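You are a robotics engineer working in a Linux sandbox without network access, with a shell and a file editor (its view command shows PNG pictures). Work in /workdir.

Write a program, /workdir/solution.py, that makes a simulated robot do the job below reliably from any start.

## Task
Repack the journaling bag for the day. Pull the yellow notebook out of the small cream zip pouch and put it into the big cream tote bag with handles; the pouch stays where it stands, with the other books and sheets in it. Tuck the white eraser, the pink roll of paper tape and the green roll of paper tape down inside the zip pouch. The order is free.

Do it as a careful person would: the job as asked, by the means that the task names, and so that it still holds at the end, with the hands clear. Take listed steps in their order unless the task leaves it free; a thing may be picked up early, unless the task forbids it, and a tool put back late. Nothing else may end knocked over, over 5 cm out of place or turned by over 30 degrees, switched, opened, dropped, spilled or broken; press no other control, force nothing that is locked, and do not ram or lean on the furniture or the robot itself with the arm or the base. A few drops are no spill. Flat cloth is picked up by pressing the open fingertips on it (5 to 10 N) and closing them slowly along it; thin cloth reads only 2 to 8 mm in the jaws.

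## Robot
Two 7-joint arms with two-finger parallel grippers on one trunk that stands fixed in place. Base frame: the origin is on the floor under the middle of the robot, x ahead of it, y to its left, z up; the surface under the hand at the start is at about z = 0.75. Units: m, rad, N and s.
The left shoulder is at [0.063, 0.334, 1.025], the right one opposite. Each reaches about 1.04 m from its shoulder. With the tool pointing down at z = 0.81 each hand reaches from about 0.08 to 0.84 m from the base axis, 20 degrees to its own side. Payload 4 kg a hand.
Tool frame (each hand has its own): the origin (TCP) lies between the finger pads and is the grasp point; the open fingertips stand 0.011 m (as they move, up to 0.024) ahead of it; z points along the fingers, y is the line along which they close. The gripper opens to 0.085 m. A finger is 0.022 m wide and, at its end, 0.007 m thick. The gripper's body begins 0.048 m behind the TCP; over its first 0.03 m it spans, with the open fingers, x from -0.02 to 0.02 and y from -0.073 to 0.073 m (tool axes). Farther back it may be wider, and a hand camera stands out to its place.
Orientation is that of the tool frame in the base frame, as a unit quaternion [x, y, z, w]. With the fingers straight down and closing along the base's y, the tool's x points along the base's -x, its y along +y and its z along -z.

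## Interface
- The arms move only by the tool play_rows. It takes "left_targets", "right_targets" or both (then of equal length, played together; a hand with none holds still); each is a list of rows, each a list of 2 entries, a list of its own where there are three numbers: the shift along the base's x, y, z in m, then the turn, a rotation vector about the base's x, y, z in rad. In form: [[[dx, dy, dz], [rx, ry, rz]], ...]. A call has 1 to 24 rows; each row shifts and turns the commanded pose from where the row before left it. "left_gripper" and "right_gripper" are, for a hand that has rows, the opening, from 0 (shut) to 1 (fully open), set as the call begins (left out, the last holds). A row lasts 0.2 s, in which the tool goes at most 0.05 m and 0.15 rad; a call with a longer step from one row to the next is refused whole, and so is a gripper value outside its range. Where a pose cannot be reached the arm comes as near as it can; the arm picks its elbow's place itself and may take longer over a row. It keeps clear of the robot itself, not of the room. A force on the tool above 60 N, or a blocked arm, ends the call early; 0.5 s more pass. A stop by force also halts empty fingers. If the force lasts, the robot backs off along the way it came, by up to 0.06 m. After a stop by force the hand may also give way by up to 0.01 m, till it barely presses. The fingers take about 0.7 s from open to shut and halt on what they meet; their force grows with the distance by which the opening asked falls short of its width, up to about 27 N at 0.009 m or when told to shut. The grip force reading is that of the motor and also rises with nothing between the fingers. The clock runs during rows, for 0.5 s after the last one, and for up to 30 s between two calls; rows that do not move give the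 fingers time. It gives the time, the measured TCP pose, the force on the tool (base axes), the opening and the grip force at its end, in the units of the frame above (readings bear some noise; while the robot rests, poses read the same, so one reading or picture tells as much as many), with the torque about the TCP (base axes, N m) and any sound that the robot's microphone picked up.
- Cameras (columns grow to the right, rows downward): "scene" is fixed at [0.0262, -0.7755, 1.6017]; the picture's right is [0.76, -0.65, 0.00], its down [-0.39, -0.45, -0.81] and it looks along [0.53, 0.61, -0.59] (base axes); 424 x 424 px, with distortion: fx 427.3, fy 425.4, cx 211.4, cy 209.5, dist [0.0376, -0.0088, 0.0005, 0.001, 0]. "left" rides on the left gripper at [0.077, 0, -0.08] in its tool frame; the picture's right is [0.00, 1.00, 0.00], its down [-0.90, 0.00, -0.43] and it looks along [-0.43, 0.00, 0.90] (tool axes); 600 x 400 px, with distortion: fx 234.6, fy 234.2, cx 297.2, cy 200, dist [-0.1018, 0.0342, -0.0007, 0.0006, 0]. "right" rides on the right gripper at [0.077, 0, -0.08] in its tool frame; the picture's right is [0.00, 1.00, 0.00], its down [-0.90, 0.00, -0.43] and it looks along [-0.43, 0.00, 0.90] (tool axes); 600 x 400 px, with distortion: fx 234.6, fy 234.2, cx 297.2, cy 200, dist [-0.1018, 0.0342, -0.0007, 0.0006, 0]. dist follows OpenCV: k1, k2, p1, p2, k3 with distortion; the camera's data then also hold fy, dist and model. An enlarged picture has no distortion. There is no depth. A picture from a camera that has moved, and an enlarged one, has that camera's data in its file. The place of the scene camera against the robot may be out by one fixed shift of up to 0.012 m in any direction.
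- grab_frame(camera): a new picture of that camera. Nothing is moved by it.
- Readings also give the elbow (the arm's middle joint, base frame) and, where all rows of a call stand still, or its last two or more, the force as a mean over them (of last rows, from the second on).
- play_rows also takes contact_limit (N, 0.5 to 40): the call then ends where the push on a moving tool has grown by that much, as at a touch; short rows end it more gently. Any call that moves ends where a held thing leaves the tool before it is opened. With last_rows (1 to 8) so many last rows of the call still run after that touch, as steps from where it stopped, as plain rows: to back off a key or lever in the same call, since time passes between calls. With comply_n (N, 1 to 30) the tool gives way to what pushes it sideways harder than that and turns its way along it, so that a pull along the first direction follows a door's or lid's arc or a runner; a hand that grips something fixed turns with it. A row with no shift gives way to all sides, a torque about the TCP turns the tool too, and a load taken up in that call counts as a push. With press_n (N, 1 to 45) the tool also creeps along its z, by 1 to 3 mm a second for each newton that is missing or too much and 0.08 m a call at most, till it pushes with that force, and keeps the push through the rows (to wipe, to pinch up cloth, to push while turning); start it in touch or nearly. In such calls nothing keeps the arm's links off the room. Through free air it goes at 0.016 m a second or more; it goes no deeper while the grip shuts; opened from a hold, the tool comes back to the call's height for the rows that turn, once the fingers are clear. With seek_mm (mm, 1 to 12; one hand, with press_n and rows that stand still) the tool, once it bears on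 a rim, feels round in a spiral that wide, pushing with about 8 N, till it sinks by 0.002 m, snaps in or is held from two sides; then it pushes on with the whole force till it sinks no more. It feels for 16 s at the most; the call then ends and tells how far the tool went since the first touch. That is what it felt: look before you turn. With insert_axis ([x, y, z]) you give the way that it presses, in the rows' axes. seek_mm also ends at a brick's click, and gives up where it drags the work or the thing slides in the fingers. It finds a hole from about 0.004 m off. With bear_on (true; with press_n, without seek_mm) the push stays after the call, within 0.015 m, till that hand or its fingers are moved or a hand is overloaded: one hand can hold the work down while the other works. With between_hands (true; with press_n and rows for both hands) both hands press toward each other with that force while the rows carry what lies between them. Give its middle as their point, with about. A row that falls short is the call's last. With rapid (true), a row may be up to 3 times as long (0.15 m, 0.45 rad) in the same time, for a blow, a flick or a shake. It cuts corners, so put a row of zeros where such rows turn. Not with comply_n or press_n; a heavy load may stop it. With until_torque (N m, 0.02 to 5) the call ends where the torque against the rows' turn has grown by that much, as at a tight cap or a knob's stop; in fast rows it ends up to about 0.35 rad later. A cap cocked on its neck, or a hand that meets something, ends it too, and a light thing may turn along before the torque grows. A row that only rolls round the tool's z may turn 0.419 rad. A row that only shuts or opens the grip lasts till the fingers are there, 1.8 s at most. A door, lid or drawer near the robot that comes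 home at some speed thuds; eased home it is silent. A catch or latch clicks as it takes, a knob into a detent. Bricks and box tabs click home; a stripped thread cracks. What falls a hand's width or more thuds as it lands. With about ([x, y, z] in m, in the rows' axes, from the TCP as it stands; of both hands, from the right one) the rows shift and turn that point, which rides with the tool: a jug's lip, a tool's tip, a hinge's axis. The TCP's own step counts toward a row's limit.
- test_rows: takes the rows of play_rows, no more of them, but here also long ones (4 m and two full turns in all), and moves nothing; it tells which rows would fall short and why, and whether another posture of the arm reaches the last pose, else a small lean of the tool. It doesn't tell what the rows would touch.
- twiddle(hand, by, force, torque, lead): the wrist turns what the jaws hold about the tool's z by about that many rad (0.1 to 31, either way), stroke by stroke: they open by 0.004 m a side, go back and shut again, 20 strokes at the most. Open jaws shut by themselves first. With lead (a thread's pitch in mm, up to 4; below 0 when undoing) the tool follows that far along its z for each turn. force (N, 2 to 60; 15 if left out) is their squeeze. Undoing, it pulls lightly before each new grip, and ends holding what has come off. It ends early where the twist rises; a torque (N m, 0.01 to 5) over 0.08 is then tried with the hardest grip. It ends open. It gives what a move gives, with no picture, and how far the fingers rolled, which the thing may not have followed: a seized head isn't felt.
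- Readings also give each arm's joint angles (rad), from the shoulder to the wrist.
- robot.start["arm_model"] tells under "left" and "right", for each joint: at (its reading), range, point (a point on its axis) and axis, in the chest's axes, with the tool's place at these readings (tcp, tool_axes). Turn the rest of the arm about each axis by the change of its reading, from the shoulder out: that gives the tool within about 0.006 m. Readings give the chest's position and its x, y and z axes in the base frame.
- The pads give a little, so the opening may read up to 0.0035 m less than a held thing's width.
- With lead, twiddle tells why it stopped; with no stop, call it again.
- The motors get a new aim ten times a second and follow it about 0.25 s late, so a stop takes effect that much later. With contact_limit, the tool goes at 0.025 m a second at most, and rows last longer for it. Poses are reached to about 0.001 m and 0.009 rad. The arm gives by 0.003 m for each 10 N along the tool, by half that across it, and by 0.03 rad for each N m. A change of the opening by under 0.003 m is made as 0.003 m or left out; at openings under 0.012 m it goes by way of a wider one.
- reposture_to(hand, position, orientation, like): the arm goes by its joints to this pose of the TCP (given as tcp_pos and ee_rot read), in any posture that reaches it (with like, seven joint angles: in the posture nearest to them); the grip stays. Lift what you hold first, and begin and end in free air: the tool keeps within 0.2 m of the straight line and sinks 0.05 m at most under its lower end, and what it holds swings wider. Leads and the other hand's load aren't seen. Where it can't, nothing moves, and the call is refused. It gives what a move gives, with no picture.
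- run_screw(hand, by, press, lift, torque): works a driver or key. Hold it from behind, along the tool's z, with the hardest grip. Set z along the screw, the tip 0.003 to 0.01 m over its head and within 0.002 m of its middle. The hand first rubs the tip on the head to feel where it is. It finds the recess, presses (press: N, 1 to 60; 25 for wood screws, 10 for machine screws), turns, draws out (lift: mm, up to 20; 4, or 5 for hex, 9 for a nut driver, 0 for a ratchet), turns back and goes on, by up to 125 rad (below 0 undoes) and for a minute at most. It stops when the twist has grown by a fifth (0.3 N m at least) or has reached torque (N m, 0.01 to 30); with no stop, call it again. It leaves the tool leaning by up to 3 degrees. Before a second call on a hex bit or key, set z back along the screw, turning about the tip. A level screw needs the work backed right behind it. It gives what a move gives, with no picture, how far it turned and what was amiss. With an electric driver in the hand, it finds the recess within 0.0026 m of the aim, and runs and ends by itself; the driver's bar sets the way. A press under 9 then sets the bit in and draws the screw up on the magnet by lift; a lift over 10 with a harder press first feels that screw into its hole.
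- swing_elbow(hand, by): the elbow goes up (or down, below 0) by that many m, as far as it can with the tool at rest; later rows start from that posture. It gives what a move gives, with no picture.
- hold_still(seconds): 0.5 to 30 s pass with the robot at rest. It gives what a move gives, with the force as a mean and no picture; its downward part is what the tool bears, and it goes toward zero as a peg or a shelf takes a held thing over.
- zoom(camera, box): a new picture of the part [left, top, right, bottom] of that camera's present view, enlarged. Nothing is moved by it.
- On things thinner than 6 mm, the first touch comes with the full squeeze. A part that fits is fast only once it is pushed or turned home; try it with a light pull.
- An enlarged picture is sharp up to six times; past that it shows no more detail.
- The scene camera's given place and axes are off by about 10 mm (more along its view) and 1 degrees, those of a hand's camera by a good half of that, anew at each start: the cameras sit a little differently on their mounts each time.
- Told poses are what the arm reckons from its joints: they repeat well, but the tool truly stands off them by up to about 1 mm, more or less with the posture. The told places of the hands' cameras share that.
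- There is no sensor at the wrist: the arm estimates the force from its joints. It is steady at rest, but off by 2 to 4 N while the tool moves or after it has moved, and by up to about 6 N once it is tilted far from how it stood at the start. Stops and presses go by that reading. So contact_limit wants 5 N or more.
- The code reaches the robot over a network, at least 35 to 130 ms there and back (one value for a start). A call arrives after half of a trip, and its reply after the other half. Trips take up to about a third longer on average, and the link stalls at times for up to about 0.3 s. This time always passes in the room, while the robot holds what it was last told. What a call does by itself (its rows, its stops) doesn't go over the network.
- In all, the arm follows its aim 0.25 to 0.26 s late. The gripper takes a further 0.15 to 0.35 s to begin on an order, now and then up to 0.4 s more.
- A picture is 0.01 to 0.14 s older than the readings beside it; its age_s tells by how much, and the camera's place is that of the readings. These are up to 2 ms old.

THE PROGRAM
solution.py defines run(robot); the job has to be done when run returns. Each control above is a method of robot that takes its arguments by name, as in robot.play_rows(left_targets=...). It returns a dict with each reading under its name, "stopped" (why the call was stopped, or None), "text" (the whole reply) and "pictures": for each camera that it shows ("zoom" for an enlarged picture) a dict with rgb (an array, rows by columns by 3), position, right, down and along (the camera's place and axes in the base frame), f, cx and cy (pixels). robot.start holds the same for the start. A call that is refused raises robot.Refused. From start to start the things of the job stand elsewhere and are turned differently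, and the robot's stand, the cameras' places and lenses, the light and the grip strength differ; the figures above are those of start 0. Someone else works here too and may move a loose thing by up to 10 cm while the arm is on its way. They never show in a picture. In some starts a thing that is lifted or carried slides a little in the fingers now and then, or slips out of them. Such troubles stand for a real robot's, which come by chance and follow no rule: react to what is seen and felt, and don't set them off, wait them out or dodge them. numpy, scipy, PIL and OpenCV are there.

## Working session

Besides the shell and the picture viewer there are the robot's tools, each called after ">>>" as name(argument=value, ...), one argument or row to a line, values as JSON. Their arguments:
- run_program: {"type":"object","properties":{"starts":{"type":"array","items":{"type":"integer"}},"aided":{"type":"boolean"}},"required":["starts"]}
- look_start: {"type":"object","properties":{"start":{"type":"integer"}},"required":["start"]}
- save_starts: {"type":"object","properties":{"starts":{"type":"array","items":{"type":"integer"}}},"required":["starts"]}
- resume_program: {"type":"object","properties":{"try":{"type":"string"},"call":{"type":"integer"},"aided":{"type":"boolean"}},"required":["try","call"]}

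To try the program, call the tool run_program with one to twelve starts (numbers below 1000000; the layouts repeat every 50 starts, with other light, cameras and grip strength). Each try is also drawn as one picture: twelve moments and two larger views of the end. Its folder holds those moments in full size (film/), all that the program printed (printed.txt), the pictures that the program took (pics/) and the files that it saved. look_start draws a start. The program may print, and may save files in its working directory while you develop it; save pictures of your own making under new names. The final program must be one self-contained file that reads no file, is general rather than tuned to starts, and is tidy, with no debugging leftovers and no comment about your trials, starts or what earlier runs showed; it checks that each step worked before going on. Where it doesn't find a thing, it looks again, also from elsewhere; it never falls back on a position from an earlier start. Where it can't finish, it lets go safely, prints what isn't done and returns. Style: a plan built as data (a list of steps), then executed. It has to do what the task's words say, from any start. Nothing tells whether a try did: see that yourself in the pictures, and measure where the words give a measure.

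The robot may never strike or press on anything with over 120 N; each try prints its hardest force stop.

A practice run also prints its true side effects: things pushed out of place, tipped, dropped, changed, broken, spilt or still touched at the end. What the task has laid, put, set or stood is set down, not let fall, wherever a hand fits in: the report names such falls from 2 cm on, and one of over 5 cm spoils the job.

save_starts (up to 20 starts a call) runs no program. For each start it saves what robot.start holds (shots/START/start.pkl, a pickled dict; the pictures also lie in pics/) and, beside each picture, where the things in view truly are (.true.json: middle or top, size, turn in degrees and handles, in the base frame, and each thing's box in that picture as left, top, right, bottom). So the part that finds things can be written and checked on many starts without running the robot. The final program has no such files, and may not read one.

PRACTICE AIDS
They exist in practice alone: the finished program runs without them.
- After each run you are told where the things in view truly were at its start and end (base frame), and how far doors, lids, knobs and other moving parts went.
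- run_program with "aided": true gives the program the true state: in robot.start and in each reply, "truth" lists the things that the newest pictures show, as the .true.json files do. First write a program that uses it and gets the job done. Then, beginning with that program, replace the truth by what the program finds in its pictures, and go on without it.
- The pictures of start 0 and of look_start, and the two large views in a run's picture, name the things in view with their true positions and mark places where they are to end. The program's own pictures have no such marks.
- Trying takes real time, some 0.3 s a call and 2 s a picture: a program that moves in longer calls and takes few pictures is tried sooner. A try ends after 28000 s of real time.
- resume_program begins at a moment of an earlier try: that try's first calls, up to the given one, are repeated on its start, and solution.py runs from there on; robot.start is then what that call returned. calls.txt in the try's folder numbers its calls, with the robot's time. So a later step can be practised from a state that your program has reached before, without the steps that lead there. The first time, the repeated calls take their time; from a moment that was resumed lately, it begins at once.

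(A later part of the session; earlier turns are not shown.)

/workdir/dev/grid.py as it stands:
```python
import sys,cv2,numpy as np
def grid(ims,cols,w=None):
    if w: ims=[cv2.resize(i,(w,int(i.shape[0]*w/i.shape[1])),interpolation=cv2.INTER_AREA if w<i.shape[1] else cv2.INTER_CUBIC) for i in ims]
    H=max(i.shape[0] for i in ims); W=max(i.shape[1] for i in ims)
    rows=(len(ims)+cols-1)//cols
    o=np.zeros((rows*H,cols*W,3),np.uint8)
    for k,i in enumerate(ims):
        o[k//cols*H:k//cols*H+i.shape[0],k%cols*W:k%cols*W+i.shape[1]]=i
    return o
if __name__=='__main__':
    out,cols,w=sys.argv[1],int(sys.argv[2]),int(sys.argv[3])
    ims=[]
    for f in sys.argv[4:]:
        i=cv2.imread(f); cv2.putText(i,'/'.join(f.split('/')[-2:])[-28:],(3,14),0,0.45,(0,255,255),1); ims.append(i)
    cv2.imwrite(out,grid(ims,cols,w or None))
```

>>> run_program(
  starts=[316,319,325,326,327,328,329,332,336,337,338,339],
  aided=true,
)

```text
start 316: the program ran to its end; ended at 1141 s after 561 calls; force stops 0; side effects: memo book was pushed out of place; pouch slider was pushed out of place; grey notebook was pushed out of place; sticker album was pushed out of place; pouch was pushed out of place; sticker sheet was pushed out of place; picture: runs/044_start316/film.png
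truly, at the start (base frame, m): yellow notebook middle [0.677, -0.356, 0.808], turned 82.0 degrees; canvas tote bag middle [0.968, -0.176, 0.834]; eraser middle [0.469, -0.354, 0.756], turned -53.0 degrees; canvas zip pouch middle [0.671, -0.355, 0.808]; washi tape roll middle [0.493, -0.193, 0.757], turned -125.0 degrees; washi tape roll middle [0.315, 0.085, 0.757], turned -47.0 degrees
truly, at the end (base frame, m): yellow notebook middle [0.676, -0.347, 0.792], turned -99.0 degrees; canvas tote bag middle [0.968, -0.176, 0.834]; eraser middle [0.598, -0.077, 0.756], turned 26.0 degrees; canvas zip pouch middle [0.681, -0.291, 0.769]; washi tape roll middle [0.548, 0.098, 0.757], turned 78.0 degrees; washi tape roll middle [0.397, 0.189, 0.757], turned -41.0 degrees
truly, parts that move: yellow notebook cover turns from 0 (shut) to 180 (open) degrees: 0 at the start, 0 to 0 on the way, -0 at the end; zip pull turns from 0 (shut) to 25 (open) degrees: -5.7 at the start, -6 to 25 on the way, 25 at the end; lobster clasp turns from 0 (shut) to 110 (open) degrees: -1.8 at the start, -15.1 to 23.1 on the way, 23.1 at the end; grey notebook cover turns from 0 (shut) to 180 (open) degrees: -0 at the start, -0 to 1.6 on the way, -0 at the end; white memo book cover turns from 0 (shut) to 180 (open) degrees: -0 at the start, -0 to -0 on the way, -0 at the end; black sticker album cover turns from 0 (shut) to 180 (open) degrees: -0 at the start, -0 to 0.4 on the way, 0.4 at the end; key ring turns from 0 (shut) to 120 (open) degrees: -2.6 at the start, -25.5 to 3.1 on the way, -0.4 at the end; flowered planner strap turns from 0 (shut) to 90 (open) degrees: -0 at the start, -0 to -0 on the way, -0 at the end
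move the yellow notebook from the pouch into the tote: the fingers do not hold it
move the yellow notebook from the pouch into the tote: it does not show in the tote
move the yellow notebook from the pouch into the tote: it does not show in the tote
move the yellow notebook from the pouch into the tote: it does not show in the tote
move the yellow notebook from the pouch into the tote: it does not show in the tote
move the yellow notebook from the pouch into the tote: it does not show in the tote
NOT DONE: move the yellow notebook from the pouch into the tote
tuck the pink roll into the pouch: the gap between the books does not show
tuck the pink roll into the pouch: the gap between the books does not show
tuck the pink roll into the pouch: the right arm was stopped: stopped in row 10 (right hand): the held thing left the tool; the commanded pose is now the measured one
tuck the pink roll into the pouch: the right arm was stopped: stopped in row 6 (right hand): the held thing left the tool; the commanded pose is now the measured one
tuck the pink roll into the pouch: the right arm was stopped: stopped in row 9 (right hand): the held thing left the tool; the commanded pose is now the measured one
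tuck the pink roll into the pouch: the gap between the books does not show
NOT DONE: tuck the pink roll into the pouch
tuck the green roll into the pouch: the gap between the books does not show
tuck the green roll into the pouch: the gap between the books does not show
tuck the green roll into the pouch: the gap between the books does not show
tuck the green roll into the pouch: the gap between the books does not show
tuck the green roll into the pouch: the right arm was stopped: stopped in row 8 (right hand): the held thing left the tool; the commanded pose is now the measured one
tuck the green roll into the pouch: the gap between the books does not show
NOT DONE: tuck the green roll into the pouch
tuck the eraser into the pouch: the right arm was stopped: stopped in row 4 (right hand): the held thing left the tool; the commanded pose is now the measured one
tuck the eraser into the pouch: the gap between the books does not show
tuck the eraser into the pouch: the gap between the books does not show
tuck the eraser into the pouch: the gap between the books does not show
tuck the eraser into the pouch: the gap between the books does not show
tuck the eraser into the pouch: the gap between the books does not show
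NOT DONE: tuck the eraser into the pouch

start 319: the program ran to its end; ended at 303 s after 137 calls; force stops 0; side effects: none; picture: runs/044_start319/film.png
truly, at the start (base frame, m): yellow notebook middle [0.677, -0.056, 0.808], turned 82.0 degrees; canvas tote bag middle [0.968, 0.124, 0.834]; eraser middle [0.239, 0.062, 0.756], turned 58.0 degrees; canvas zip pouch middle [0.671, -0.055, 0.808]; washi tape roll middle [0.694, 0.212, 0.757], turned -111.0 degrees; washi tape roll middle [0.553, 0.319, 0.757], turned 40.0 degrees
truly, at the end (base frame, m): yellow notebook middle [0.916, 0.136, 0.808], turned 180.0 degrees; canvas tote bag middle [0.967, 0.124, 0.835]; eraser middle [0.638, -0.046, 0.782], turned 73.0 degrees; canvas zip pouch middle [0.671, -0.056, 0.808]; washi tape roll middle [0.673, -0.053, 0.772], turned -8.0 degrees; washi tape roll middle [0.606, -0.046, 0.772], turned 171.0 degrees
truly, parts that move: flowered planner strap turns from 0 (shut) to 90 (open) degrees: -0 at the start, -0 to -0 on the way, -0 at the end; pink sticker book cover turns from 0 (shut) to 180 (open) degrees: -0 at the start, -0 to -0 on the way, -0 at the end; zip pull turns from 0 (shut) to 25 (open) degrees: -5.7 at the start, -5.7 to 25 on the way, 25 at the end; key ring turns from 0 (shut) to 120 (open) degrees: -2.6 at the start, -29.5 to 0.4 on the way, -22.4 at the end; lobster clasp turns from 0 (shut) to 110 (open) degrees: -1.8 at the start, -18 to -1.8 on the way, -12.3 at the end; grey notebook cover turns from 0 (shut) to 180 (open) degrees: -0 at the start, -0 to -0 on the way, -0 at the end; yellow notebook cover turns from 0 (shut) to 180 (open) degrees: 0 at the start, 0 to 0 on the way, -0 at the end;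 flowered planner cover turns from 0 (shut) to 180 (open) degrees: 0 at the start, 0 to 0 on the way, 0 at the end

start 325: the program ran to its end; ended at 388 s after 183 calls; force stops 0; side effects: none; picture: runs/044_start325/film.png
truly, at the start (base frame, m): yellow notebook middle [0.677, -0.256, 0.808], turned 82.0 degrees; canvas tote bag middle [0.968, -0.076, 0.834]; eraser middle [0.41, -0.242, 0.756], turned -142.0 degrees; canvas zip pouch middle [0.671, -0.255, 0.808]; washi tape roll middle [0.419, -0.007, 0.757], turned -87.0 degrees; washi tape roll middle [0.498, 0.239, 0.757], turned -40.0 degrees
truly, at the end (base frame, m): yellow notebook middle [0.922, -0.075, 0.808], turned -14.0 degrees; canvas tote bag middle [0.967, -0.076, 0.835]; canvas zip pouch middle [0.671, -0.255, 0.808]; washi tape roll middle [0.739, -0.263, 0.771], turned 170.0 degrees
truly, parts that move: grey notebook cover turns from 0 (shut) to 180 (open) degrees: -0 at the start, -0 to 0.1 on the way, 0 at the end; yellow notebook cover turns from 0 (shut) to 180 (open) degrees: 0 at the start, -0.1 to 0 on the way, -0 at the end; zip pull turns from 0 (shut) to 25 (open) degrees: -5.7 at the start, -5.7 to 25 on the way, 25 at the end; white memo book cover turns from 0 (shut) to 180 (open) degrees: -0 at the start, -0 to -0 on the way, -0 at the end; key ring turns from 0 (shut) to 120 (open) degrees: -2.6 at the start, -29.1 to -2.6 on the way, -19.4 at the end; lobster clasp turns from 0 (shut) to 110 (open) degrees: -1.8 at the start, -14.3 to -1.8 on the way, -9.3 at the end; flowered planner strap turns from 0 (shut) to 90 (open) degrees: -0 at the start, -0 to -0 on the way, -0 at the end; flowered planner cover turns from 0 (shut) to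 180 (open) degrees: 0 at the start, 0 to 0 on the way, 0 at the end
move the yellow notebook from the pouch into the tote: the right arm was stopped: stopped in row 3 (right hand): the held thing left the tool; the commanded pose is now the measured one
tuck the eraser into the pouch: it does not stand upright between the books

start 326: the program ran to its end; ended at 312 s after 147 calls; force stops 0; side effects: none; picture: runs/044_start326/film.png
truly, at the start (base frame, m): yellow notebook middle [0.677, -0.056, 0.808], turned 82.0 degrees; canvas tote bag middle [0.968, 0.124, 0.834]; eraser middle [0.261, 0.111, 0.756], turned -50.0 degrees; canvas zip pouch middle [0.671, -0.055, 0.808]; washi tape roll middle [0.319, -0.023, 0.757], turned -59.0 degrees; washi tape roll middle [0.374, 0.327, 0.757], turned -147.0 degrees
truly, at the end (base frame, m): yellow notebook middle [0.916, 0.135, 0.808], turned 180.0 degrees; canvas tote bag middle [0.967, 0.124, 0.835]; canvas zip pouch middle [0.671, -0.055, 0.808]; washi tape roll middle [0.652, -0.05, 0.772], turned -8.0 degrees; washi tape roll middle [0.606, -0.044, 0.772], turned -8.0 degrees
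truly, parts that move: flowered planner strap turns from 0 (shut) to 90 (open) degrees: -0 at the start, -0 to -0 on the way, -0 at the end; pink sticker book cover turns from 0 (shut) to 180 (open) degrees: -0 at the start, -0 to -0 on the way, -0 at the end; zip pull turns from 0 (shut) to 25 (open) degrees: -5.7 at the start, -5.7 to 25 on the way, 25 at the end; key ring turns from 0 (shut) to 120 (open) degrees: -2.6 at the start, -29.1 to -2.6 on the way, -20.9 at the end; lobster clasp turns from 0 (shut) to 110 (open) degrees: -1.8 at the start, -14.4 to -1.8 on the way, -10.7 at the end; grey notebook cover turns from 0 (shut) to 180 (open) degrees: -0 at the start, -0 to -0 on the way, 0 at the end; yellow notebook cover turns from 0 (shut) to 180 (open) degrees: 0 at the start, 0 to 0 on the way, -0 at the end; flowered planner cover turns from 0 (shut) to 180 (open) degrees: 0 at the start, 0 to 0 on the way, 0 at the end

start 327: the program ran to its end; ended at 319 s after 141 calls; force stops 0; side effects: none; picture: runs/044_start327/film.png
truly, at the start (base frame, m): yellow notebook middle [0.677, -0.206, 0.808], turned 82.0 degrees; canvas tote bag middle [0.968, -0.026, 0.834]; eraser middle [0.358, -0.015, 0.756], turned -171.0 degrees; canvas zip pouch middle [0.671, -0.205, 0.808]; washi tape roll middle [0.581, -0.117, 0.757], turned -86.0 degrees; washi tape roll middle [0.517, 0.15, 0.757], turned -58.0 degrees; sticker sheet middle [0.663, -0.229, 0.807], its own corners [[0.605, -0.223, 0.751], [0.72, -0.239, 0.751], [0.72, -0.235, 0.862], [0.605, -0.22, 0.862]], 10% lying open; sticker sheet middle [0.663, -0.228, 0.805], its own corners [[0.602, -0.221, 0.751], [0.723, -0.237, 0.751], [0.723, -0.235, 0.859], [0.603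, -0.219, 0.859]], 10% lying open
truly, at the end (base frame, m): yellow notebook middle [0.923, -0.029, 0.808], turned -178.0 degrees; canvas tote bag middle [0.967, -0.026, 0.834]; canvas zip pouch middle [0.671, -0.206, 0.808]; washi tape roll middle [0.633, -0.197, 0.772], turned -8.0 degrees; washi tape roll middle [0.716, -0.209, 0.771], turned 172.0 degrees
truly, parts that move: grey notebook cover turns from 0 (shut) to 180 (open) degrees: -0 at the start, -0 to -0 on the way, 0 at the end; zip pull turns from 0 (shut) to 25 (open) degrees: -5.7 at the start, -5.7 to 25 on the way, 25 at the end; yellow notebook cover turns from 0 (shut) to 180 (open) degrees: 0 at the start, -0.1 to 0 on the way, -0 at the end; pink sticker book cover turns from 0 (shut) to 180 (open) degrees: -0 at the start, -0 to -0 on the way, -0 at the end; key ring turns from 0 (shut) to 120 (open) degrees: -2.6 at the start, -30.8 to -2.6 on the way, -20.3 at the end; lobster clasp turns from 0 (shut) to 110 (open) degrees: -1.8 at the start, -15.7 to -1.8 on the way, -9.2 at the end; flowered planner strap turns from 0 (shut) to 90 (open) degrees: -0 at the start, -0 to -0 on the way, -0 at the end; flowered planner cover turns from 0 (shut) to 180 (open) degrees: 0 at the start, 0 to 0 on the way, 0 at the end

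start 328: the program ran to its end; ended at 302 s after 139 calls; force stops 0; side effects: none; picture: runs/044_start328/film.png
truly, at the start (base frame, m): yellow notebook middle [0.677, -0.256, 0.808], turned 82.0 degrees; canvas tote bag middle [0.968, -0.076, 0.834]; eraser middle [0.468, -0.168, 0.756], turned -78.0 degrees; canvas zip pouch middle [0.671, -0.255, 0.808]; washi tape roll middle [0.453, -0.028, 0.757], turned 178.0 degrees; washi tape roll middle [0.7, 0.16, 0.757], turned -175.0 degrees
truly, at the end (base frame, m): yellow notebook middle [0.919, -0.079, 0.808], turned -180.0 degrees; canvas tote bag middle [0.967, -0.076, 0.834]; canvas zip pouch middle [0.671, -0.255, 0.808]; washi tape roll middle [0.606, -0.246, 0.771], turned 174.0 degrees; washi tape roll middle [0.717, -0.259, 0.772], turned -8.0 degrees
truly, parts that move: grey notebook cover turns from 0 (shut) to 180 (open) degrees: -0 at the start, -0 to -0 on the way, 0 at the end; yellow notebook cover turns from 0 (shut) to 180 (open) degrees: 0 at the start, -0.1 to 0 on the way, -0 at the end; zip pull turns from 0 (shut) to 25 (open) degrees: -5.7 at the start, -5.7 to 25 on the way, 25 at the end; white memo book cover turns from 0 (shut) to 180 (open) degrees: -0 at the start, -0 to -0 on the way, -0 at the end; key ring turns from 0 (shut) to 120 (open) degrees: -2.6 at the start, -29.7 to -1.6 on the way, -21.5 at the end; lobster clasp turns from 0 (shut) to 110 (open) degrees: -1.8 at the start, -16.9 to -1.8 on the way, -10.4 at the end; flowered planner strap turns from 0 (shut) to 90 (open) degrees: -0 at the start, -0 to -0 on the way, -0 at the end; flowered planner cover turns from 0 (shut) to 180 (open) degrees: 0 at the start, 0 to 0 on the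 way, 0 at the end

start 329: the program ran to its end; ended at 327 s after 146 calls; force stops 0; side effects: memo book cover was changed; picture: runs/044_start329/film.png
truly, at the start (base frame, m): yellow notebook middle [0.677, -0.106, 0.808], turned 82.0 degrees; canvas tote bag middle [0.968, 0.074, 0.834]; eraser middle [0.478, -0.135, 0.756], turned 64.0 degrees; canvas zip pouch middle [0.671, -0.105, 0.808]; washi tape roll middle [0.357, 0.119, 0.757], turned -44.0 degrees; washi tape roll middle [0.404, 0.243, 0.757], turned 12.0 degrees
truly, at the end (base frame, m): yellow notebook middle [0.916, 0.085, 0.808], turned -180.0 degrees; canvas tote bag middle [0.967, 0.074, 0.834]; eraser middle [0.672, -0.082, 0.836], turned -97.0 degrees; canvas zip pouch middle [0.672, -0.104, 0.808]
truly, parts that move: pink sticker book cover turns from 0 (shut) to 180 (open) degrees: -0 at the start, -0 to -0 on the way, -0 at the end; zip pull turns from 0 (shut) to 25 (open) degrees: -5.7 at the start, -6 to 25 on the way, 25 at the end; key ring turns from 0 (shut) to 120 (open) degrees: -2.6 at the start, -30.1 to 1 on the way, -14.4 at the end; lobster clasp turns from 0 (shut) to 110 (open) degrees: -1.8 at the start, -14.7 to -1.8 on the way, -6.2 at the end; grey notebook cover turns from 0 (shut) to 180 (open) degrees: -0 at the start, -0 to -0 on the way, -0 at the end; yellow notebook cover turns from 0 (shut) to 180 (open) degrees: 0 at the start, -0.1 to 0 on the way, -0 at the end; flowered planner strap turns from 0 (shut) to 90 (open) degrees: -0 at the start, -0 to -0 on the way, -0 at the end; flowered planner cover turns from 0 (shut) to 180 (open) degrees: 0 at the start, 0 to 0 on the way, 0 at the end

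start 332: the program ran to its end; ended at 450 s after 199 calls; force stops 0; side effects: none; picture: runs/044_start332/film.png
truly, at the start (base frame, m): yellow notebook middle [0.677, -0.256, 0.808], turned 82.0 degrees; canvas tote bag middle [0.968, -0.076, 0.834]; eraser middle [0.463, -0.186, 0.756], turned -119.0 degrees; canvas zip pouch middle [0.671, -0.255, 0.808]; washi tape roll middle [0.697, -0.061, 0.757], turned -134.0 degrees; washi tape roll middle [0.488, 0.216, 0.757], turned 152.0 degrees; sticker sheet middle [0.663, -0.279, 0.807], its own corners [[0.605, -0.273, 0.751], [0.72, -0.289, 0.751], [0.72, -0.285, 0.862], [0.606, -0.269, 0.862]], 10% lying open; sticker sheet middle [0.663, -0.278, 0.805], its own corners [[0.602, -0.271, 0.751], [0.723, -0.287, 0.751], [0.724, -0.285, 0.859], [0.603, -0.269, 0.859]], 10% lying open; kraft card middle [0.666, -0.281, 0.807], its own corners [[0.621, -0.277, 0.751], [0.711, -0.289, 0.751], [0.711, -0.285, 0.863], [0.622, -0.273, 0.863]], 11% lying open; grey notebook cover middle [0.671, -0.262, 0.803], turned to -0.0 degrees (shut 0.0, open 180.0); yellow notebook cover middle [0.678, -0.249, 0.807], turned to 0.0 degrees (shut 0.0, open 180.0); grey notebook middle [0.67, -0.27, 0.802], turned 83.0 degrees; white memo book cover middle [0.68, -0.233, 0.804], turned to -0.0 degrees (shut 0.0, open 180.0); white memo book middle [0.679, -0.239, 0.803], turned -89.0 degrees; black sticker album middle [0.679, -0.23, 0.799], turned -97.0 degrees
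truly, at the end (base frame, m): yellow notebook middle [0.919, -0.077, 0.808], turned -179.0 degrees; canvas tote bag middle [0.967, -0.076, 0.835]; canvas zip pouch middle [0.671, -0.255, 0.808]; washi tape roll middle [0.63, -0.249, 0.771], turned 172.0 degrees
truly, parts that move: grey notebook cover turns from 0 (shut) to 180 (open) degrees: -0 at the start, -0 to -0 on the way, -0 at the end; yellow notebook cover turns from 0 (shut) to 180 (open) degrees: 0 at the start, -0.1 to 0 on the way, -0 at the end; white memo book cover turns from 0 (shut) to 180 (open) degrees: -0 at the start, -0 to -0 on the way, -0 at the end; zip pull turns from 0 (shut) to 25 (open) degrees: -5.7 at the start, -5.8 to 25 on the way, 25 at the end; key ring turns from 0 (shut) to 120 (open) degrees: -2.6 at the start, -30.9 to 0.8 on the way, -20.1 at the end; lobster clasp turns from 0 (shut) to 110 (open) degrees: -1.8 at the start, -18.7 to -1.8 on the way, -10.5 at the end; flowered planner strap turns from 0 (shut) to 90 (open) degrees: -0 at the start, -0 to -0 on the way, -0 at the end; flowered planner cover turns from 0 (shut) to 180 (open) degrees: 0 at the start, 0 to 0 on the way, 0 at the end
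tuck the eraser into the pouch: the right arm fell short
tuck the eraser into the pouch: the right arm was stopped: stopped in row 4 (right hand): the held thing left the tool; the commanded pose is now the measured one
tuck the eraser into the pouch: the right arm was stopped: stopped in row 5 (right hand): the held thing left the tool; the commanded pose is now the measured one

start 336: the program ran to its end; ended at 290 s after 143 calls; force stops 0; side effects: none; picture: runs/044_start336/film.png
truly, at the start (base frame, m): yellow notebook middle [0.677, -0.456, 0.808], turned 82.0 degrees; canvas tote bag middle [0.968, -0.276, 0.834]; eraser middle [0.266, -0.463, 0.756], turned 153.0 degrees; canvas zip pouch middle [0.671, -0.455, 0.808]; washi tape roll middle [0.731, -0.213, 0.757], turned -52.0 degrees; washi tape roll middle [0.439, -0.094, 0.757], turned -91.0 degrees
truly, at the end (base frame, m): yellow notebook middle [0.921, -0.276, 0.808], turned -179.0 degrees; canvas tote bag middle [0.967, -0.276, 0.834]; eraser middle [0.669, -0.453, 0.803], turned 172.0 degrees; canvas zip pouch middle [0.671, -0.456, 0.808]; washi tape roll middle [0.647, -0.451, 0.771], turned 173.0 degrees; washi tape roll middle [0.69, -0.457, 0.771], turned 172.0 degrees
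truly, parts that move: white memo book cover turns from 0 (shut) to 180 (open) degrees: -0 at the start, -0 to -0 on the way, -0 at the end; black sticker album cover turns from 0 (shut) to 180 (open) degrees: -0 at the start, -0 to -0 on the way, -0 at the end; yellow notebook cover turns from 0 (shut) to 180 (open) degrees: 0 at the start, 0 to 0 on the way, -0 at the end; grey notebook cover turns from 0 (shut) to 180 (open) degrees: -0 at the start, -0 to -0 on the way, -0 at the end; zip pull turns from 0 (shut) to 25 (open) degrees: -5.7 at the start, -5.7 to 25 on the way, 25 at the end; lobster clasp turns from 0 (shut) to 110 (open) degrees: -1.8 at the start, -18.3 to -1.8 on the way, -10.2 at the end; flowered planner strap turns from 0 (shut) to 90 (open) degrees: -0 at the start, -0 to -0 on the way, -0 at the end; black journal cover turns from 0 (shut) to 180 (open) degrees: 1 at the start, 1 to 10.1 on the way, 2.5 at the end

start 337: the program ran to its end; ended at 460 s after 218 calls; force stops 0; side effects: yellow notebook was dropped, not set down; yellow notebook was let fall 15 cm into its place; picture: runs/044_start337/film.png
truly, at the start (base frame, m): yellow notebook middle [0.677, -0.156, 0.808], turned 82.0 degrees; canvas tote bag middle [0.968, 0.024, 0.834]; eraser middle [0.401, -0.111, 0.756], turned 156.0 degrees; canvas zip pouch middle [0.671, -0.155, 0.808]; washi tape roll middle [0.497, 0.128, 0.757], turned 170.0 degrees; washi tape roll middle [0.545, 0.354, 0.757], turned 160.0 degrees; sticker sheet middle [0.663, -0.179, 0.807], its own corners [[0.605, -0.173, 0.751], [0.72, -0.189, 0.751], [0.72, -0.185, 0.862], [0.606, -0.17, 0.862]], 10% lying open; sticker sheet middle [0.663, -0.178, 0.805], its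 own corners [[0.602, -0.171, 0.751], [0.723, -0.187, 0.751], [0.723, -0.185, 0.859], [0.603, -0.169, 0.859]], 10% lying open; kraft card middle [0.666, -0.182, 0.807], its own corners [[0.621, -0.177, 0.751], [0.711, -0.189, 0.751], [0.711, -0.185, 0.863], [0.622, -0.173, 0.863]], 11% lying open; grey notebook middle [0.67, -0.17, 0.802], turned 83.0 degrees; grey notebook cover middle [0.671, -0.162, 0.803], turned to -0.0 degrees (shut 0.0, open 180.0); yellow notebook cover middle [0.678, -0.149, 0.807], turned to 0.0 degrees (shut 0.0, open 180.0); zip pull middle [0.759, -0.178, 0.877], turned to -5.7 degrees (shut 0.0, open 25.0); white memo book middle [0.679, -0.14, 0.803], turned -89.0 degrees; white memo book cover middle [0.68, -0.133, 0.804], turned to -0.0 degrees (shut 0.0, open 180.0); black sticker album cover middle [0.679, -0.128, 0.8], turned to -0.0 degrees (shut 0.0, open 180.0)
truly, at the end (base frame, m): yellow notebook middle [0.65, -0.064, 0.758], turned 83.0 degrees; canvas tote bag middle [0.968, 0.024, 0.834]; canvas zip pouch middle [0.671, -0.156, 0.808]; washi tape roll middle [0.645, -0.15, 0.771], turned 173.0 degrees; washi tape roll middle [0.69, -0.156, 0.772], turned 176.0 degrees
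truly, parts that move: grey notebook cover turns from 0 (shut) to 180 (open) degrees: -0 at the start, -0 to -0 on the way, -0 at the end; yellow notebook cover turns from 0 (shut) to 180 (open) degrees: 0 at the start, 0 to 0 on the way, -0 at the end; zip pull turns from 0 (shut) to 25 (open) degrees: -5.7 at the start, -5.7 to 25 on the way, 25 at the end; white memo book cover turns from 0 (shut) to 180 (open) degrees: -0 at the start, -0 to -0 on the way, -0 at the end; black sticker album cover turns from 0 (shut) to 180 (open) degrees: -0 at the start, -0 to -0 on the way, -0 at the end; pink sticker book cover turns from 0 (shut) to 180 (open) degrees: -0 at the start, -0 to -0 on the way, -0 at the end; key ring turns from 0 (shut) to 120 (open) degrees: -2.6 at the start, -30.4 to 0.7 on the way, -27 at the end; lobster clasp turns from 0 (shut) to 110 (open) degrees: -1.8 at the start, -14.4 to -1.8 on the way, -14.4 at the end
move the yellow notebook from the pouch into the tote: the right arm was stopped: stopped in row 3 (right hand): the held thing left the tool; the commanded pose is now the measured one
move the yellow notebook from the pouch into the tote: it does not show in the tote
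move the yellow notebook from the pouch into the tote: it does not show in the tote
move the yellow notebook from the pouch into the tote: it does not show in the tote
move the yellow notebook from the pouch into the tote: it does not show in the tote
move the yellow notebook from the pouch into the tote: it does not show in the tote
NOT DONE: move the yellow notebook from the pouch into the tote

start 338: the program ran to its end; ended at 336 s after 164 calls; force stops 0; side effects: none; picture: runs/044_start338/film.png
truly, at the start (base frame, m): yellow notebook middle [0.677, -0.156, 0.808], turned 82.0 degrees; canvas tote bag middle [0.968, 0.024, 0.834]; eraser middle [0.386, 0.011, 0.756], turned 41.0 degrees; canvas zip pouch middle [0.671, -0.155, 0.808]; washi tape roll middle [0.77, 0.189, 0.757], turned -118.0 degrees; washi tape roll middle [0.45, 0.169, 0.757], turned 174.0 degrees
truly, at the end (base frame, m): yellow notebook middle [0.923, 0.021, 0.808], turned -3.0 degrees; canvas tote bag middle [0.967, 0.024, 0.834]; canvas zip pouch middle [0.671, -0.155, 0.808]; washi tape roll middle [0.648, -0.149, 0.771], turned 173.0 degrees
truly, parts that move: pink sticker book cover turns from 0 (shut) to 180 (open) degrees: -0 at the start, -0 to -0 on the way, -0 at the end; zip pull turns from 0 (shut) to 25 (open) degrees: -5.7 at the start, -5.7 to 25 on the way, 25 at the end; key ring turns from 0 (shut) to 120 (open) degrees: -2.6 at the start, -29.8 to -1.4 on the way, -20.9 at the end; lobster clasp turns from 0 (shut) to 110 (open) degrees: -1.8 at the start, -13.5 to -1.8 on the way, -10.5 at the end; yellow notebook cover turns from 0 (shut) to 180 (open) degrees: 0 at the start, -0.1 to 0 on the way, -0 at the end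; grey notebook cover turns from 0 (shut) to 180 (open) degrees: -0 at the start, -0 to -0 on the way, 0 at the end; flowered planner strap turns from 0 (shut) to 90 (open) degrees: -0 at the start, -0 to -0 on the way, -0 at the end; flowered planner cover turns from 0 (shut) to 180 (open) degrees: 0 at the start, 0 to 0 on the way, 0 at the end
move the yellow notebook from the pouch into the tote: the right arm was stopped: stopped in row 3 (right hand): the held thing left the tool; the commanded pose is now the measured one

start 339: the program ran to its end; ended at 318 s after 146 calls; force stops 0; side effects: none; picture: runs/044_start339/film.png
truly, at the start (base frame, m): yellow notebook middle [0.677, -0.056, 0.808], turned 82.0 degrees; canvas tote bag middle [0.968, 0.124, 0.834]; eraser middle [0.43, -0.046, 0.756], turned 145.0 degrees; canvas zip pouch middle [0.671, -0.055, 0.808]; washi tape roll middle [0.459, 0.281, 0.757], turned -24.0 degrees; washi tape roll middle [0.379, 0.391, 0.757], turned 103.0 degrees; sticker sheet middle [0.663, -0.079, 0.807], its own corners [[0.605, -0.073, 0.751], [0.72, -0.089, 0.751], [0.72, -0.085, 0.862], [0.606, -0.07, 0.862]], 10% lying open
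truly, at the end (base frame, m): yellow notebook middle [0.916, 0.134, 0.808], turned -180.0 degrees; canvas tote bag middle [0.967, 0.124, 0.834]; eraser middle [0.711, -0.06, 0.762], turned -8.0 degrees; canvas zip pouch middle [0.671, -0.055, 0.808]; washi tape roll middle [0.647, -0.051, 0.772], turned -8.0 degrees; washi tape roll middle [0.606, -0.043, 0.771], turned -8.0 degrees
truly, parts that move: flowered planner strap turns from 0 (shut) to 90 (open) degrees: -0 at the start, -0 to -0 on the way, -0 at the end; pink sticker book cover turns from 0 (shut) to 180 (open) degrees: -0 at the start, -0 to -0 on the way, -0 at the end; zip pull turns from 0 (shut) to 25 (open) degrees: -5.7 at the start, -5.7 to 25 on the way, 25 at the end; key ring turns from 0 (shut) to 120 (open) degrees: -2.6 at the start, -29.1 to 0.9 on the way, -22 at the end; lobster clasp turns from 0 (shut) to 110 (open) degrees: -1.8 at the start, -15.2 to -1.8 on the way, -12.4 at the end; grey notebook cover turns from 0 (shut) to 180 (open) degrees: -0 at the start, -0 to -0 on the way, -0 at the end; yellow notebook cover turns from 0 (shut) to 180 (open) degrees: 0 at the start, 0 to 0 on the way, -0 at the end; flowered planner cover turns from 0 (shut) to 180 (open) degrees: 0 at the start, 0 to 0 on the way, 0 at the end
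```

```bash
cd /workdir/runs; head -50 044_start316/log.txt; echo ------; head -50 044_start337/log.txt
```

```text
   0.0 survey
  12.6   unwind left True [-0.1  0.2 -0.1  1.4  0.   1.5 -1.6]
  13.7   look 0 survey_shots left w 85.2 
  18.5   look 1 survey_shots left w 85.2 
  21.4   look 2 survey_shots left w 85.2 
  43.8   unwind right True [-0.1  0.2 -0.1  1.4  0.   1.5 -1.6]
  44.9   look 3 survey_shots right w 85.2 
  49.4   look 4 survey_shots right w 85.2 
  52.4   look 5 survey_shots right w 85.2 
  55.9 pinch_notebook
  55.9   grasp right head -7 pitch 5 side 0 width 13 tilt 0 shift 0 cost 0.14
  55.9 park
  88.3   unwind left True [-0.7 -0.1 -0.1  1.5 -0.1  1.5  0.1]
  95.6   look 6 look_into_tote right w 85.2 
  95.6   spot tote at [ 972.9 -171.9]  score 0.66 moved [0.8 0. ] err [4.9 4.1]
  95.6 notebook_in_pouch
 100.6   look 7 look_into_pouch right w 85.2 
 100.6   spot pouch at [ 672.6 -355.2]  score 0.86 moved [0.9 0.7] err [ 1.6 -0.2]
 104.9   look 8 look_into_pouch right w 85.2 
 104.9   spot pouch at [ 672.6 -355.2]  score 0.86 moved [0. 0.] err [ 1.6 -0.2]
 104.9   grasp right head -8 pitch 5 side 0 width 13 tilt 0 shift 0 cost 0.14
 108.9   look 9 pinch_notebook right w 22.3 
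 108.9   book: second look - first [-1.5  0.2] yaw -7.8 352.4 first - true [0.8 1.6]
 114.3   lower 0.4 [0.0, -0.8, 3.0]
 116.0   hold w 13.2 dz 0.4
 116.0 deepen_grip
 116.0 lift_notebook
 118.8 stand_notebook
 121.8   lower 3.9 [-0.2, -0.5, 2.1]
 121.8 regrip_notebook
 125.5   lower 22.4 [0.2, -1.3, 0.4]
 128.6   lower -0.5 [0.6, -0.8, 2.5]
 130.4   TROUBLE in hold Trouble('the fingers do not hold it') w 0.0 [ 669.1 -353.2  964. ] [-0.1  0.7 -0.2  1.1  0.1  1.3 -0. ]
 130.4 recover
 132.1 park
 136.6   unwind right True [-0.7 -0.1 -0.1  1.5 -0.1  1.5  0.2]
 139.0 pinch_notebook
 139.0   grasp right head -7 pitch 5 side 0 width 13 tilt 0 shift 0 cost 0.14
 145.8   look 10 look_into_tote right w 85.2 
 145.8   spot tote at [ 972.9 -171.1]  score 0.65 moved [-0.   0.8] err [4.9 4.9]
 145.8 notebook_in_pouch
 151.1   look 11 look_into_pouch right w 85.2 
 151.1   spot pouch None true [0.681, -0.291, 0.769]
 155.1   look 12 look_into_pouch right w 85.2 
 155.1   spot pouch None true [0.681, -0.291, 0.769]
 155.1 deepen_grip
 155.1 stow_notebook
 155.1 confirm_notebook
 161.0   look 13 look_into_tote right w 85.2 
 161.0   spot tote at [ 973.7 -171.1]  score 0.64 moved [0.8 0. ] err [5.7 4.9]
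------
   0.0 survey
  12.9   unwind left True [-0.1  0.2 -0.1  1.4  0.   1.5 -1.6]
  14.1   look 0 survey_shots left w 85.2 
  18.6   look 1 survey_shots left w 85.2 
  21.5   look 2 survey_shots left w 85.2 
  44.1   unwind right True [-0.1  0.2 -0.1  1.4  0.   1.5 -1.6]
  45.2   look 3 survey_shots right w 85.2 
  49.7   look 4 survey_shots right w 85.2 
  52.6   look 5 survey_shots right w 85.2 
  55.6 pinch_notebook
  55.6   grasp right head -7 pitch 15 side 0 width 13 tilt 0 shift 0 cost 2.22
  55.6 park
  88.0   unwind left True [-0.7 -0.1 -0.1  1.5 -0.1  1.5  0.1]
  96.9   look 6 look_into_tote right w 85.2 
  96.9   spot tote at [971.5  30.6]  score 0.60 moved [-2.5  0. ] err [3.5 6.6]
  96.9 notebook_in_pouch
 101.9   look 7 look_into_pouch right w 85.2 
 101.9   spot pouch at [ 671.6 -153.6]  score 0.84 moved [-2.4  3.3] err [0.6 1.4]
 106.0   look 8 look_into_pouch right w 85.2 
 106.0   spot pouch at [ 671.6 -153.6]  score 0.87 moved [0. 0.] err [0.6 1.4]
 106.0   grasp right head -8 pitch 20 side 0 width 13 tilt 0 shift 0 cost 2.00
 110.8   look 9 pinch_notebook right w 21.6 
 110.8   book: second look - first [ 1.4 -0.7] yaw -7.6 352.0 first - true [-0.7  3.3]
 116.1   lower -0.3 [0.6, 1.2, 3.5]
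 118.2   hold w 13.6 dz -0.4
 118.2 deepen_grip
 118.2 lift_notebook
 121.0 stand_notebook
 124.4   lower 0.4 [0.3, 1.7, 1.7]
 124.4 regrip_notebook
 127.8   lower -0.8 [0.5, 0.3, 0.9]
 129.6   hold w 13.6 dz -19.6
 129.6 stow_notebook
 131.0   STOPPED stopped in row 3 (right hand): the held thing left the tool; the commanded pose  [ 666.7 -150.8  999.9]
 131.0   TROUBLE in stow_notebook Trouble('the right arm was stopped: stopped in row 3 (right hand): the held thing left the tool; the commanded pose is now the measured one') w 0.0 [ 666.7 -150.8  999.9] [ 0.1  0.6 -0.4  1.3  0.4  1.  -0.5]
 131.0 recover
 132.7   TEXT heard: thud
 132.7 park
 136.7   unwind right True [-0.7 -0.1 -0.1  1.5 -0.1  1.5  0.1]
 139.2 pinch_notebook
 139.2   grasp right head -7 pitch 20 side 0 width 13 tilt 0 shift 0 cost 2.00
 147.5   look 10 look_into_tote right w 85.2 
 147.5   spot tote at [971.5  29.8]  score 0.57 moved [-0.  -0.8] err [3.5 5.8]
 147.5 notebook_in_pouch
 152.5   look 11 look_into_pouch right w 85.2 
 152.5   spot pouch None true [0.671, -0.156, 0.808]
 157.1   look 12 look_into_pouch right w 85.2 
 157.1   spot pouch None true [0.671, -0.156, 0.808]
 157.1 deepen_grip
 157.1 stow_notebook
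```

```bash
cd /workdir/runs; cat 044_start329/log.txt | tail -75; cat ../dev/d2.py
```

```text
 154.6   spot tote at [973.6  79.7]  score 0.69 moved [-0.   0.8] err [6.6 5.7]
 154.6 confirm_gap
 154.6 notebook_in_pouch
 159.9   look 11 look_into_pouch left w 85.2 
 159.9   spot pouch at [ 672.4 -105.4]  score 0.62 moved [ 0.2 -0.9] err [ 1.4 -0.4]
 164.3   look 12 look_into_pouch left w 85.2 
 164.3   spot pouch at [ 672.4 -105.4]  score 0.65 moved [0. 0.] err [ 1.4 -0.4]
 164.3 take pink roll
 164.3 approach pink roll
 164.3 park
 171.7   unwind left True [-0.7 -0.1 -0.1  1.5 -0.1  1.5  0.1]
 171.7   grasp right head 330 pitch 50 side -1 width 42 tilt 45 shift -22 cost 0.52
 180.8   look 13 approach right w 66.4 
 180.8   spot pink roll at [356.2 120.3]  score 0.92 moved [-0.8  2. ] err [-0.8  1.3]
 180.8   grasp right head 330 pitch 50 side -1 width 42 tilt 45 shift -22 cost 0.52
 183.8   lower 1.4 [-0.5, 0.2, 2.7]
 186.0   hold w 41.6 dz 1.5
 186.0 tuck pink roll
 186.0 look_at_gap
 192.5   look 14 look_at_gap right w 41.2 inhand [ 1.5 -0.6  0.4] tilt 56 yaw -118.0
 192.5   gap centre 4.2 width 14.0 yaw 352.5
 198.2   inserted depth 12.1 pitch 5 w 41.2 [-2.2, -2.3, 1.4]
 201.5   inserted depth 10.2 pitch -36 w 41.2 [0.7, -1.0, 0.1]
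 204.8 press_down pink roll
 210.7   lower -0.1 [-1.8, -1.7, 0.9]
 210.7   pressed -0.1
 214.6 confirm_tucked pink roll
 220.8   look 15 look_into_pouch right w 85.2 
 220.8   spot pouch at [ 670.7 -104.7]  score 0.79 moved [-1.6  0.7] err [-0.3  0.3]
 220.8   spot pink roll None true [0.642, -0.098, 0.772]
 220.8 take green roll
 220.8 approach green roll
 220.8   grasp right head 0 pitch 50 side -1 width 42 tilt 45 shift 22 cost 0.40
 229.2   look 16 approach right w 66.4 
 229.2   spot green roll at [403.3 243.7]  score 0.94 moved [-0.8  2. ] err [-0.7  0.7]
 229.2   grasp right head 0 pitch 50 side -1 width 42 tilt 45 shift 22 cost 0.40
 232.4   lower 0.2 [-2.1, -2.1, 1.2]
 234.5   hold w 41.2 dz 0.3
 234.5 tuck green roll
 234.5 look_at_gap
 242.3   look 17 look_at_gap right w 41.2 inhand [ 0.9 -0.3  0.4] tilt 51 yaw -76.0
 242.3   gap centre 3.0 width 15.6 yaw 352.2
 248.1   inserted depth 13.2 pitch 5 w 41.2 [-1.2, -0.4, 4.8]
 251.3   inserted depth 8.7 pitch -36 w 41.2 [-0.6, -0.2, 1.1]
 254.4 press_down green roll
 260.2   lower 0.7 [-0.2, -0.6, 1.9]
 260.2   pressed 0.7
 263.9 confirm_tucked green roll
 270.1   look 18 look_into_pouch right w 85.2 
 270.1   spot pouch at [ 669.9 -104.6]  score 0.74 moved [-0.8  0.1] err [-1.1  0.4]
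 270.1   spot green roll None true [0.688, -0.104, 0.771]
 270.1 take eraser
 270.1 approach eraser
 270.1   grasp right head 65 pitch 50 side -1 width 22 tilt 45 shift 0 cost 1.18
 276.6   look 19 approach right w 46.0 
 276.6   spot eraser at [ 478.4 -134.8]  score 0.97 moved [-0.7  0.3] err [0.4 0.2]
 276.6   grasp right head 63 pitch 50 side -1 width 22 tilt 45 shift 0 cost 1.18
 280.0   lower 0.2 [-1.4, -0.9, 1.8]
 282.0   hold w 22.0 dz 0.7
 282.0 tuck eraser
 282.0 look_at_gap
 292.1   look 20 look_at_gap right w 22.0 inhand [-7.7  0.4  6.7] tilt 71 yaw -93.0
 292.1   gap centre 3.5 width 16.4 yaw 352.2
 297.4   inserted depth 10.3 pitch 5 w 22.0 [-2.3, -1.1, 1.0]
 301.3   inserted depth 21.0 pitch -36 w 22.0 [0.2, -0.6, 1.1]
 304.5 press_down eraser
 311.1   lower -0.9 [-0.2, -1.4, 1.0]
 311.1   pressed -0.9
 314.8 confirm_tucked eraser
 321.1   look 21 look_into_pouch right w 85.2 
 321.1   spot pouch None true [0.672, -0.104, 0.808]
 321.1   spot eraser None true [0.672, -0.082, 0.836]
 321.1 park
 326.8   unwind right True [-0.6 -0.1 -0.1  1.5 -0.   1.5  0.1]
 326.8 end
import sys,pickle,os,glob; sys.path.insert(0,'/workdir/dev')
from lib import *
from grid import grid as G
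np.set_printoptions(precision=2,suppress=True,linewidth=180)
def load(r):
    if not os.path.isdir(r): r=sorted(glob.glob('/workdir/runs/*_start%s'%r))[-1]
    out=[]
    for k,p in enumerate(pickle.load(open(r+'/saved.pkl','rb'))):
        p['rgb']=cv2.imdecode(p['jpg'],1); s=Shot(p,p['mount']); s.tag=p['tag']; s.hand=p['hand']; s.truth=p.get('truth') or []; s.raw=p; s.run=r.split('/')[-1]; s.k=k; out.append(s)
    return out
def true(shots,name):
    for s in shots:
        for t in s.truth:
            if t['name']==name: return t
def bgr(f): return np.ascontiguousarray(np.clip(f,0,255).astype(np.uint8)[::-1,::-1,::-1])
def label(i,t): cv2.putText(i,t,(3,16),0,0.55,(0,255,255),1); return i
def pic(s): return label(np.ascontiguousarray(s.rgb[...,::-1]),f'{s.run} {s.k} {s.tag}')
if __name__=='__main__':
    ims=[]
    for a in sys.argv[2:]:
        r,ks=a.split(':'); S=load(r); ims+=[pic(S[int(k)]) for k in ks.split(',')]
    cv2.imwrite('/workdir/v/a.png',G(ims,int(sys.argv[1])))
```

```bash
cd /workdir/dev; python d2.py 2 329:19,20,21 337:11 316:11 316:9; cat ../runs/044_start316/calls.txt | sed -n 36,60p | cut -c1-200
```

```text
36 111.2 s play_rows
37 112.0 s play_rows
38 114.3 s play_rows
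39 116.0 s play_rows
40 117.2 s play_rows
41 118.8 s play_rows
42 120.9 s play_rows
43 121.8 s play_rows
44 123.2 s play_rows
45 124.4 s play_rows
46 125.5 s play_rows
47 126.9 s play_rows
48 128.6 s play_rows
49 130.4 s play_rows
50 132.1 s play_rows
51 133.3 s play_rows
52 136.6 s reposture_to
53 139.0 s play_rows
54 144.6 s play_rows
55 145.8 s hold_still
56 145.9 s grab_frame
57 149.9 s play_rows
58 151.1 s hold_still
59 151.2 s grab_frame
60 153.9 s play_rows
```

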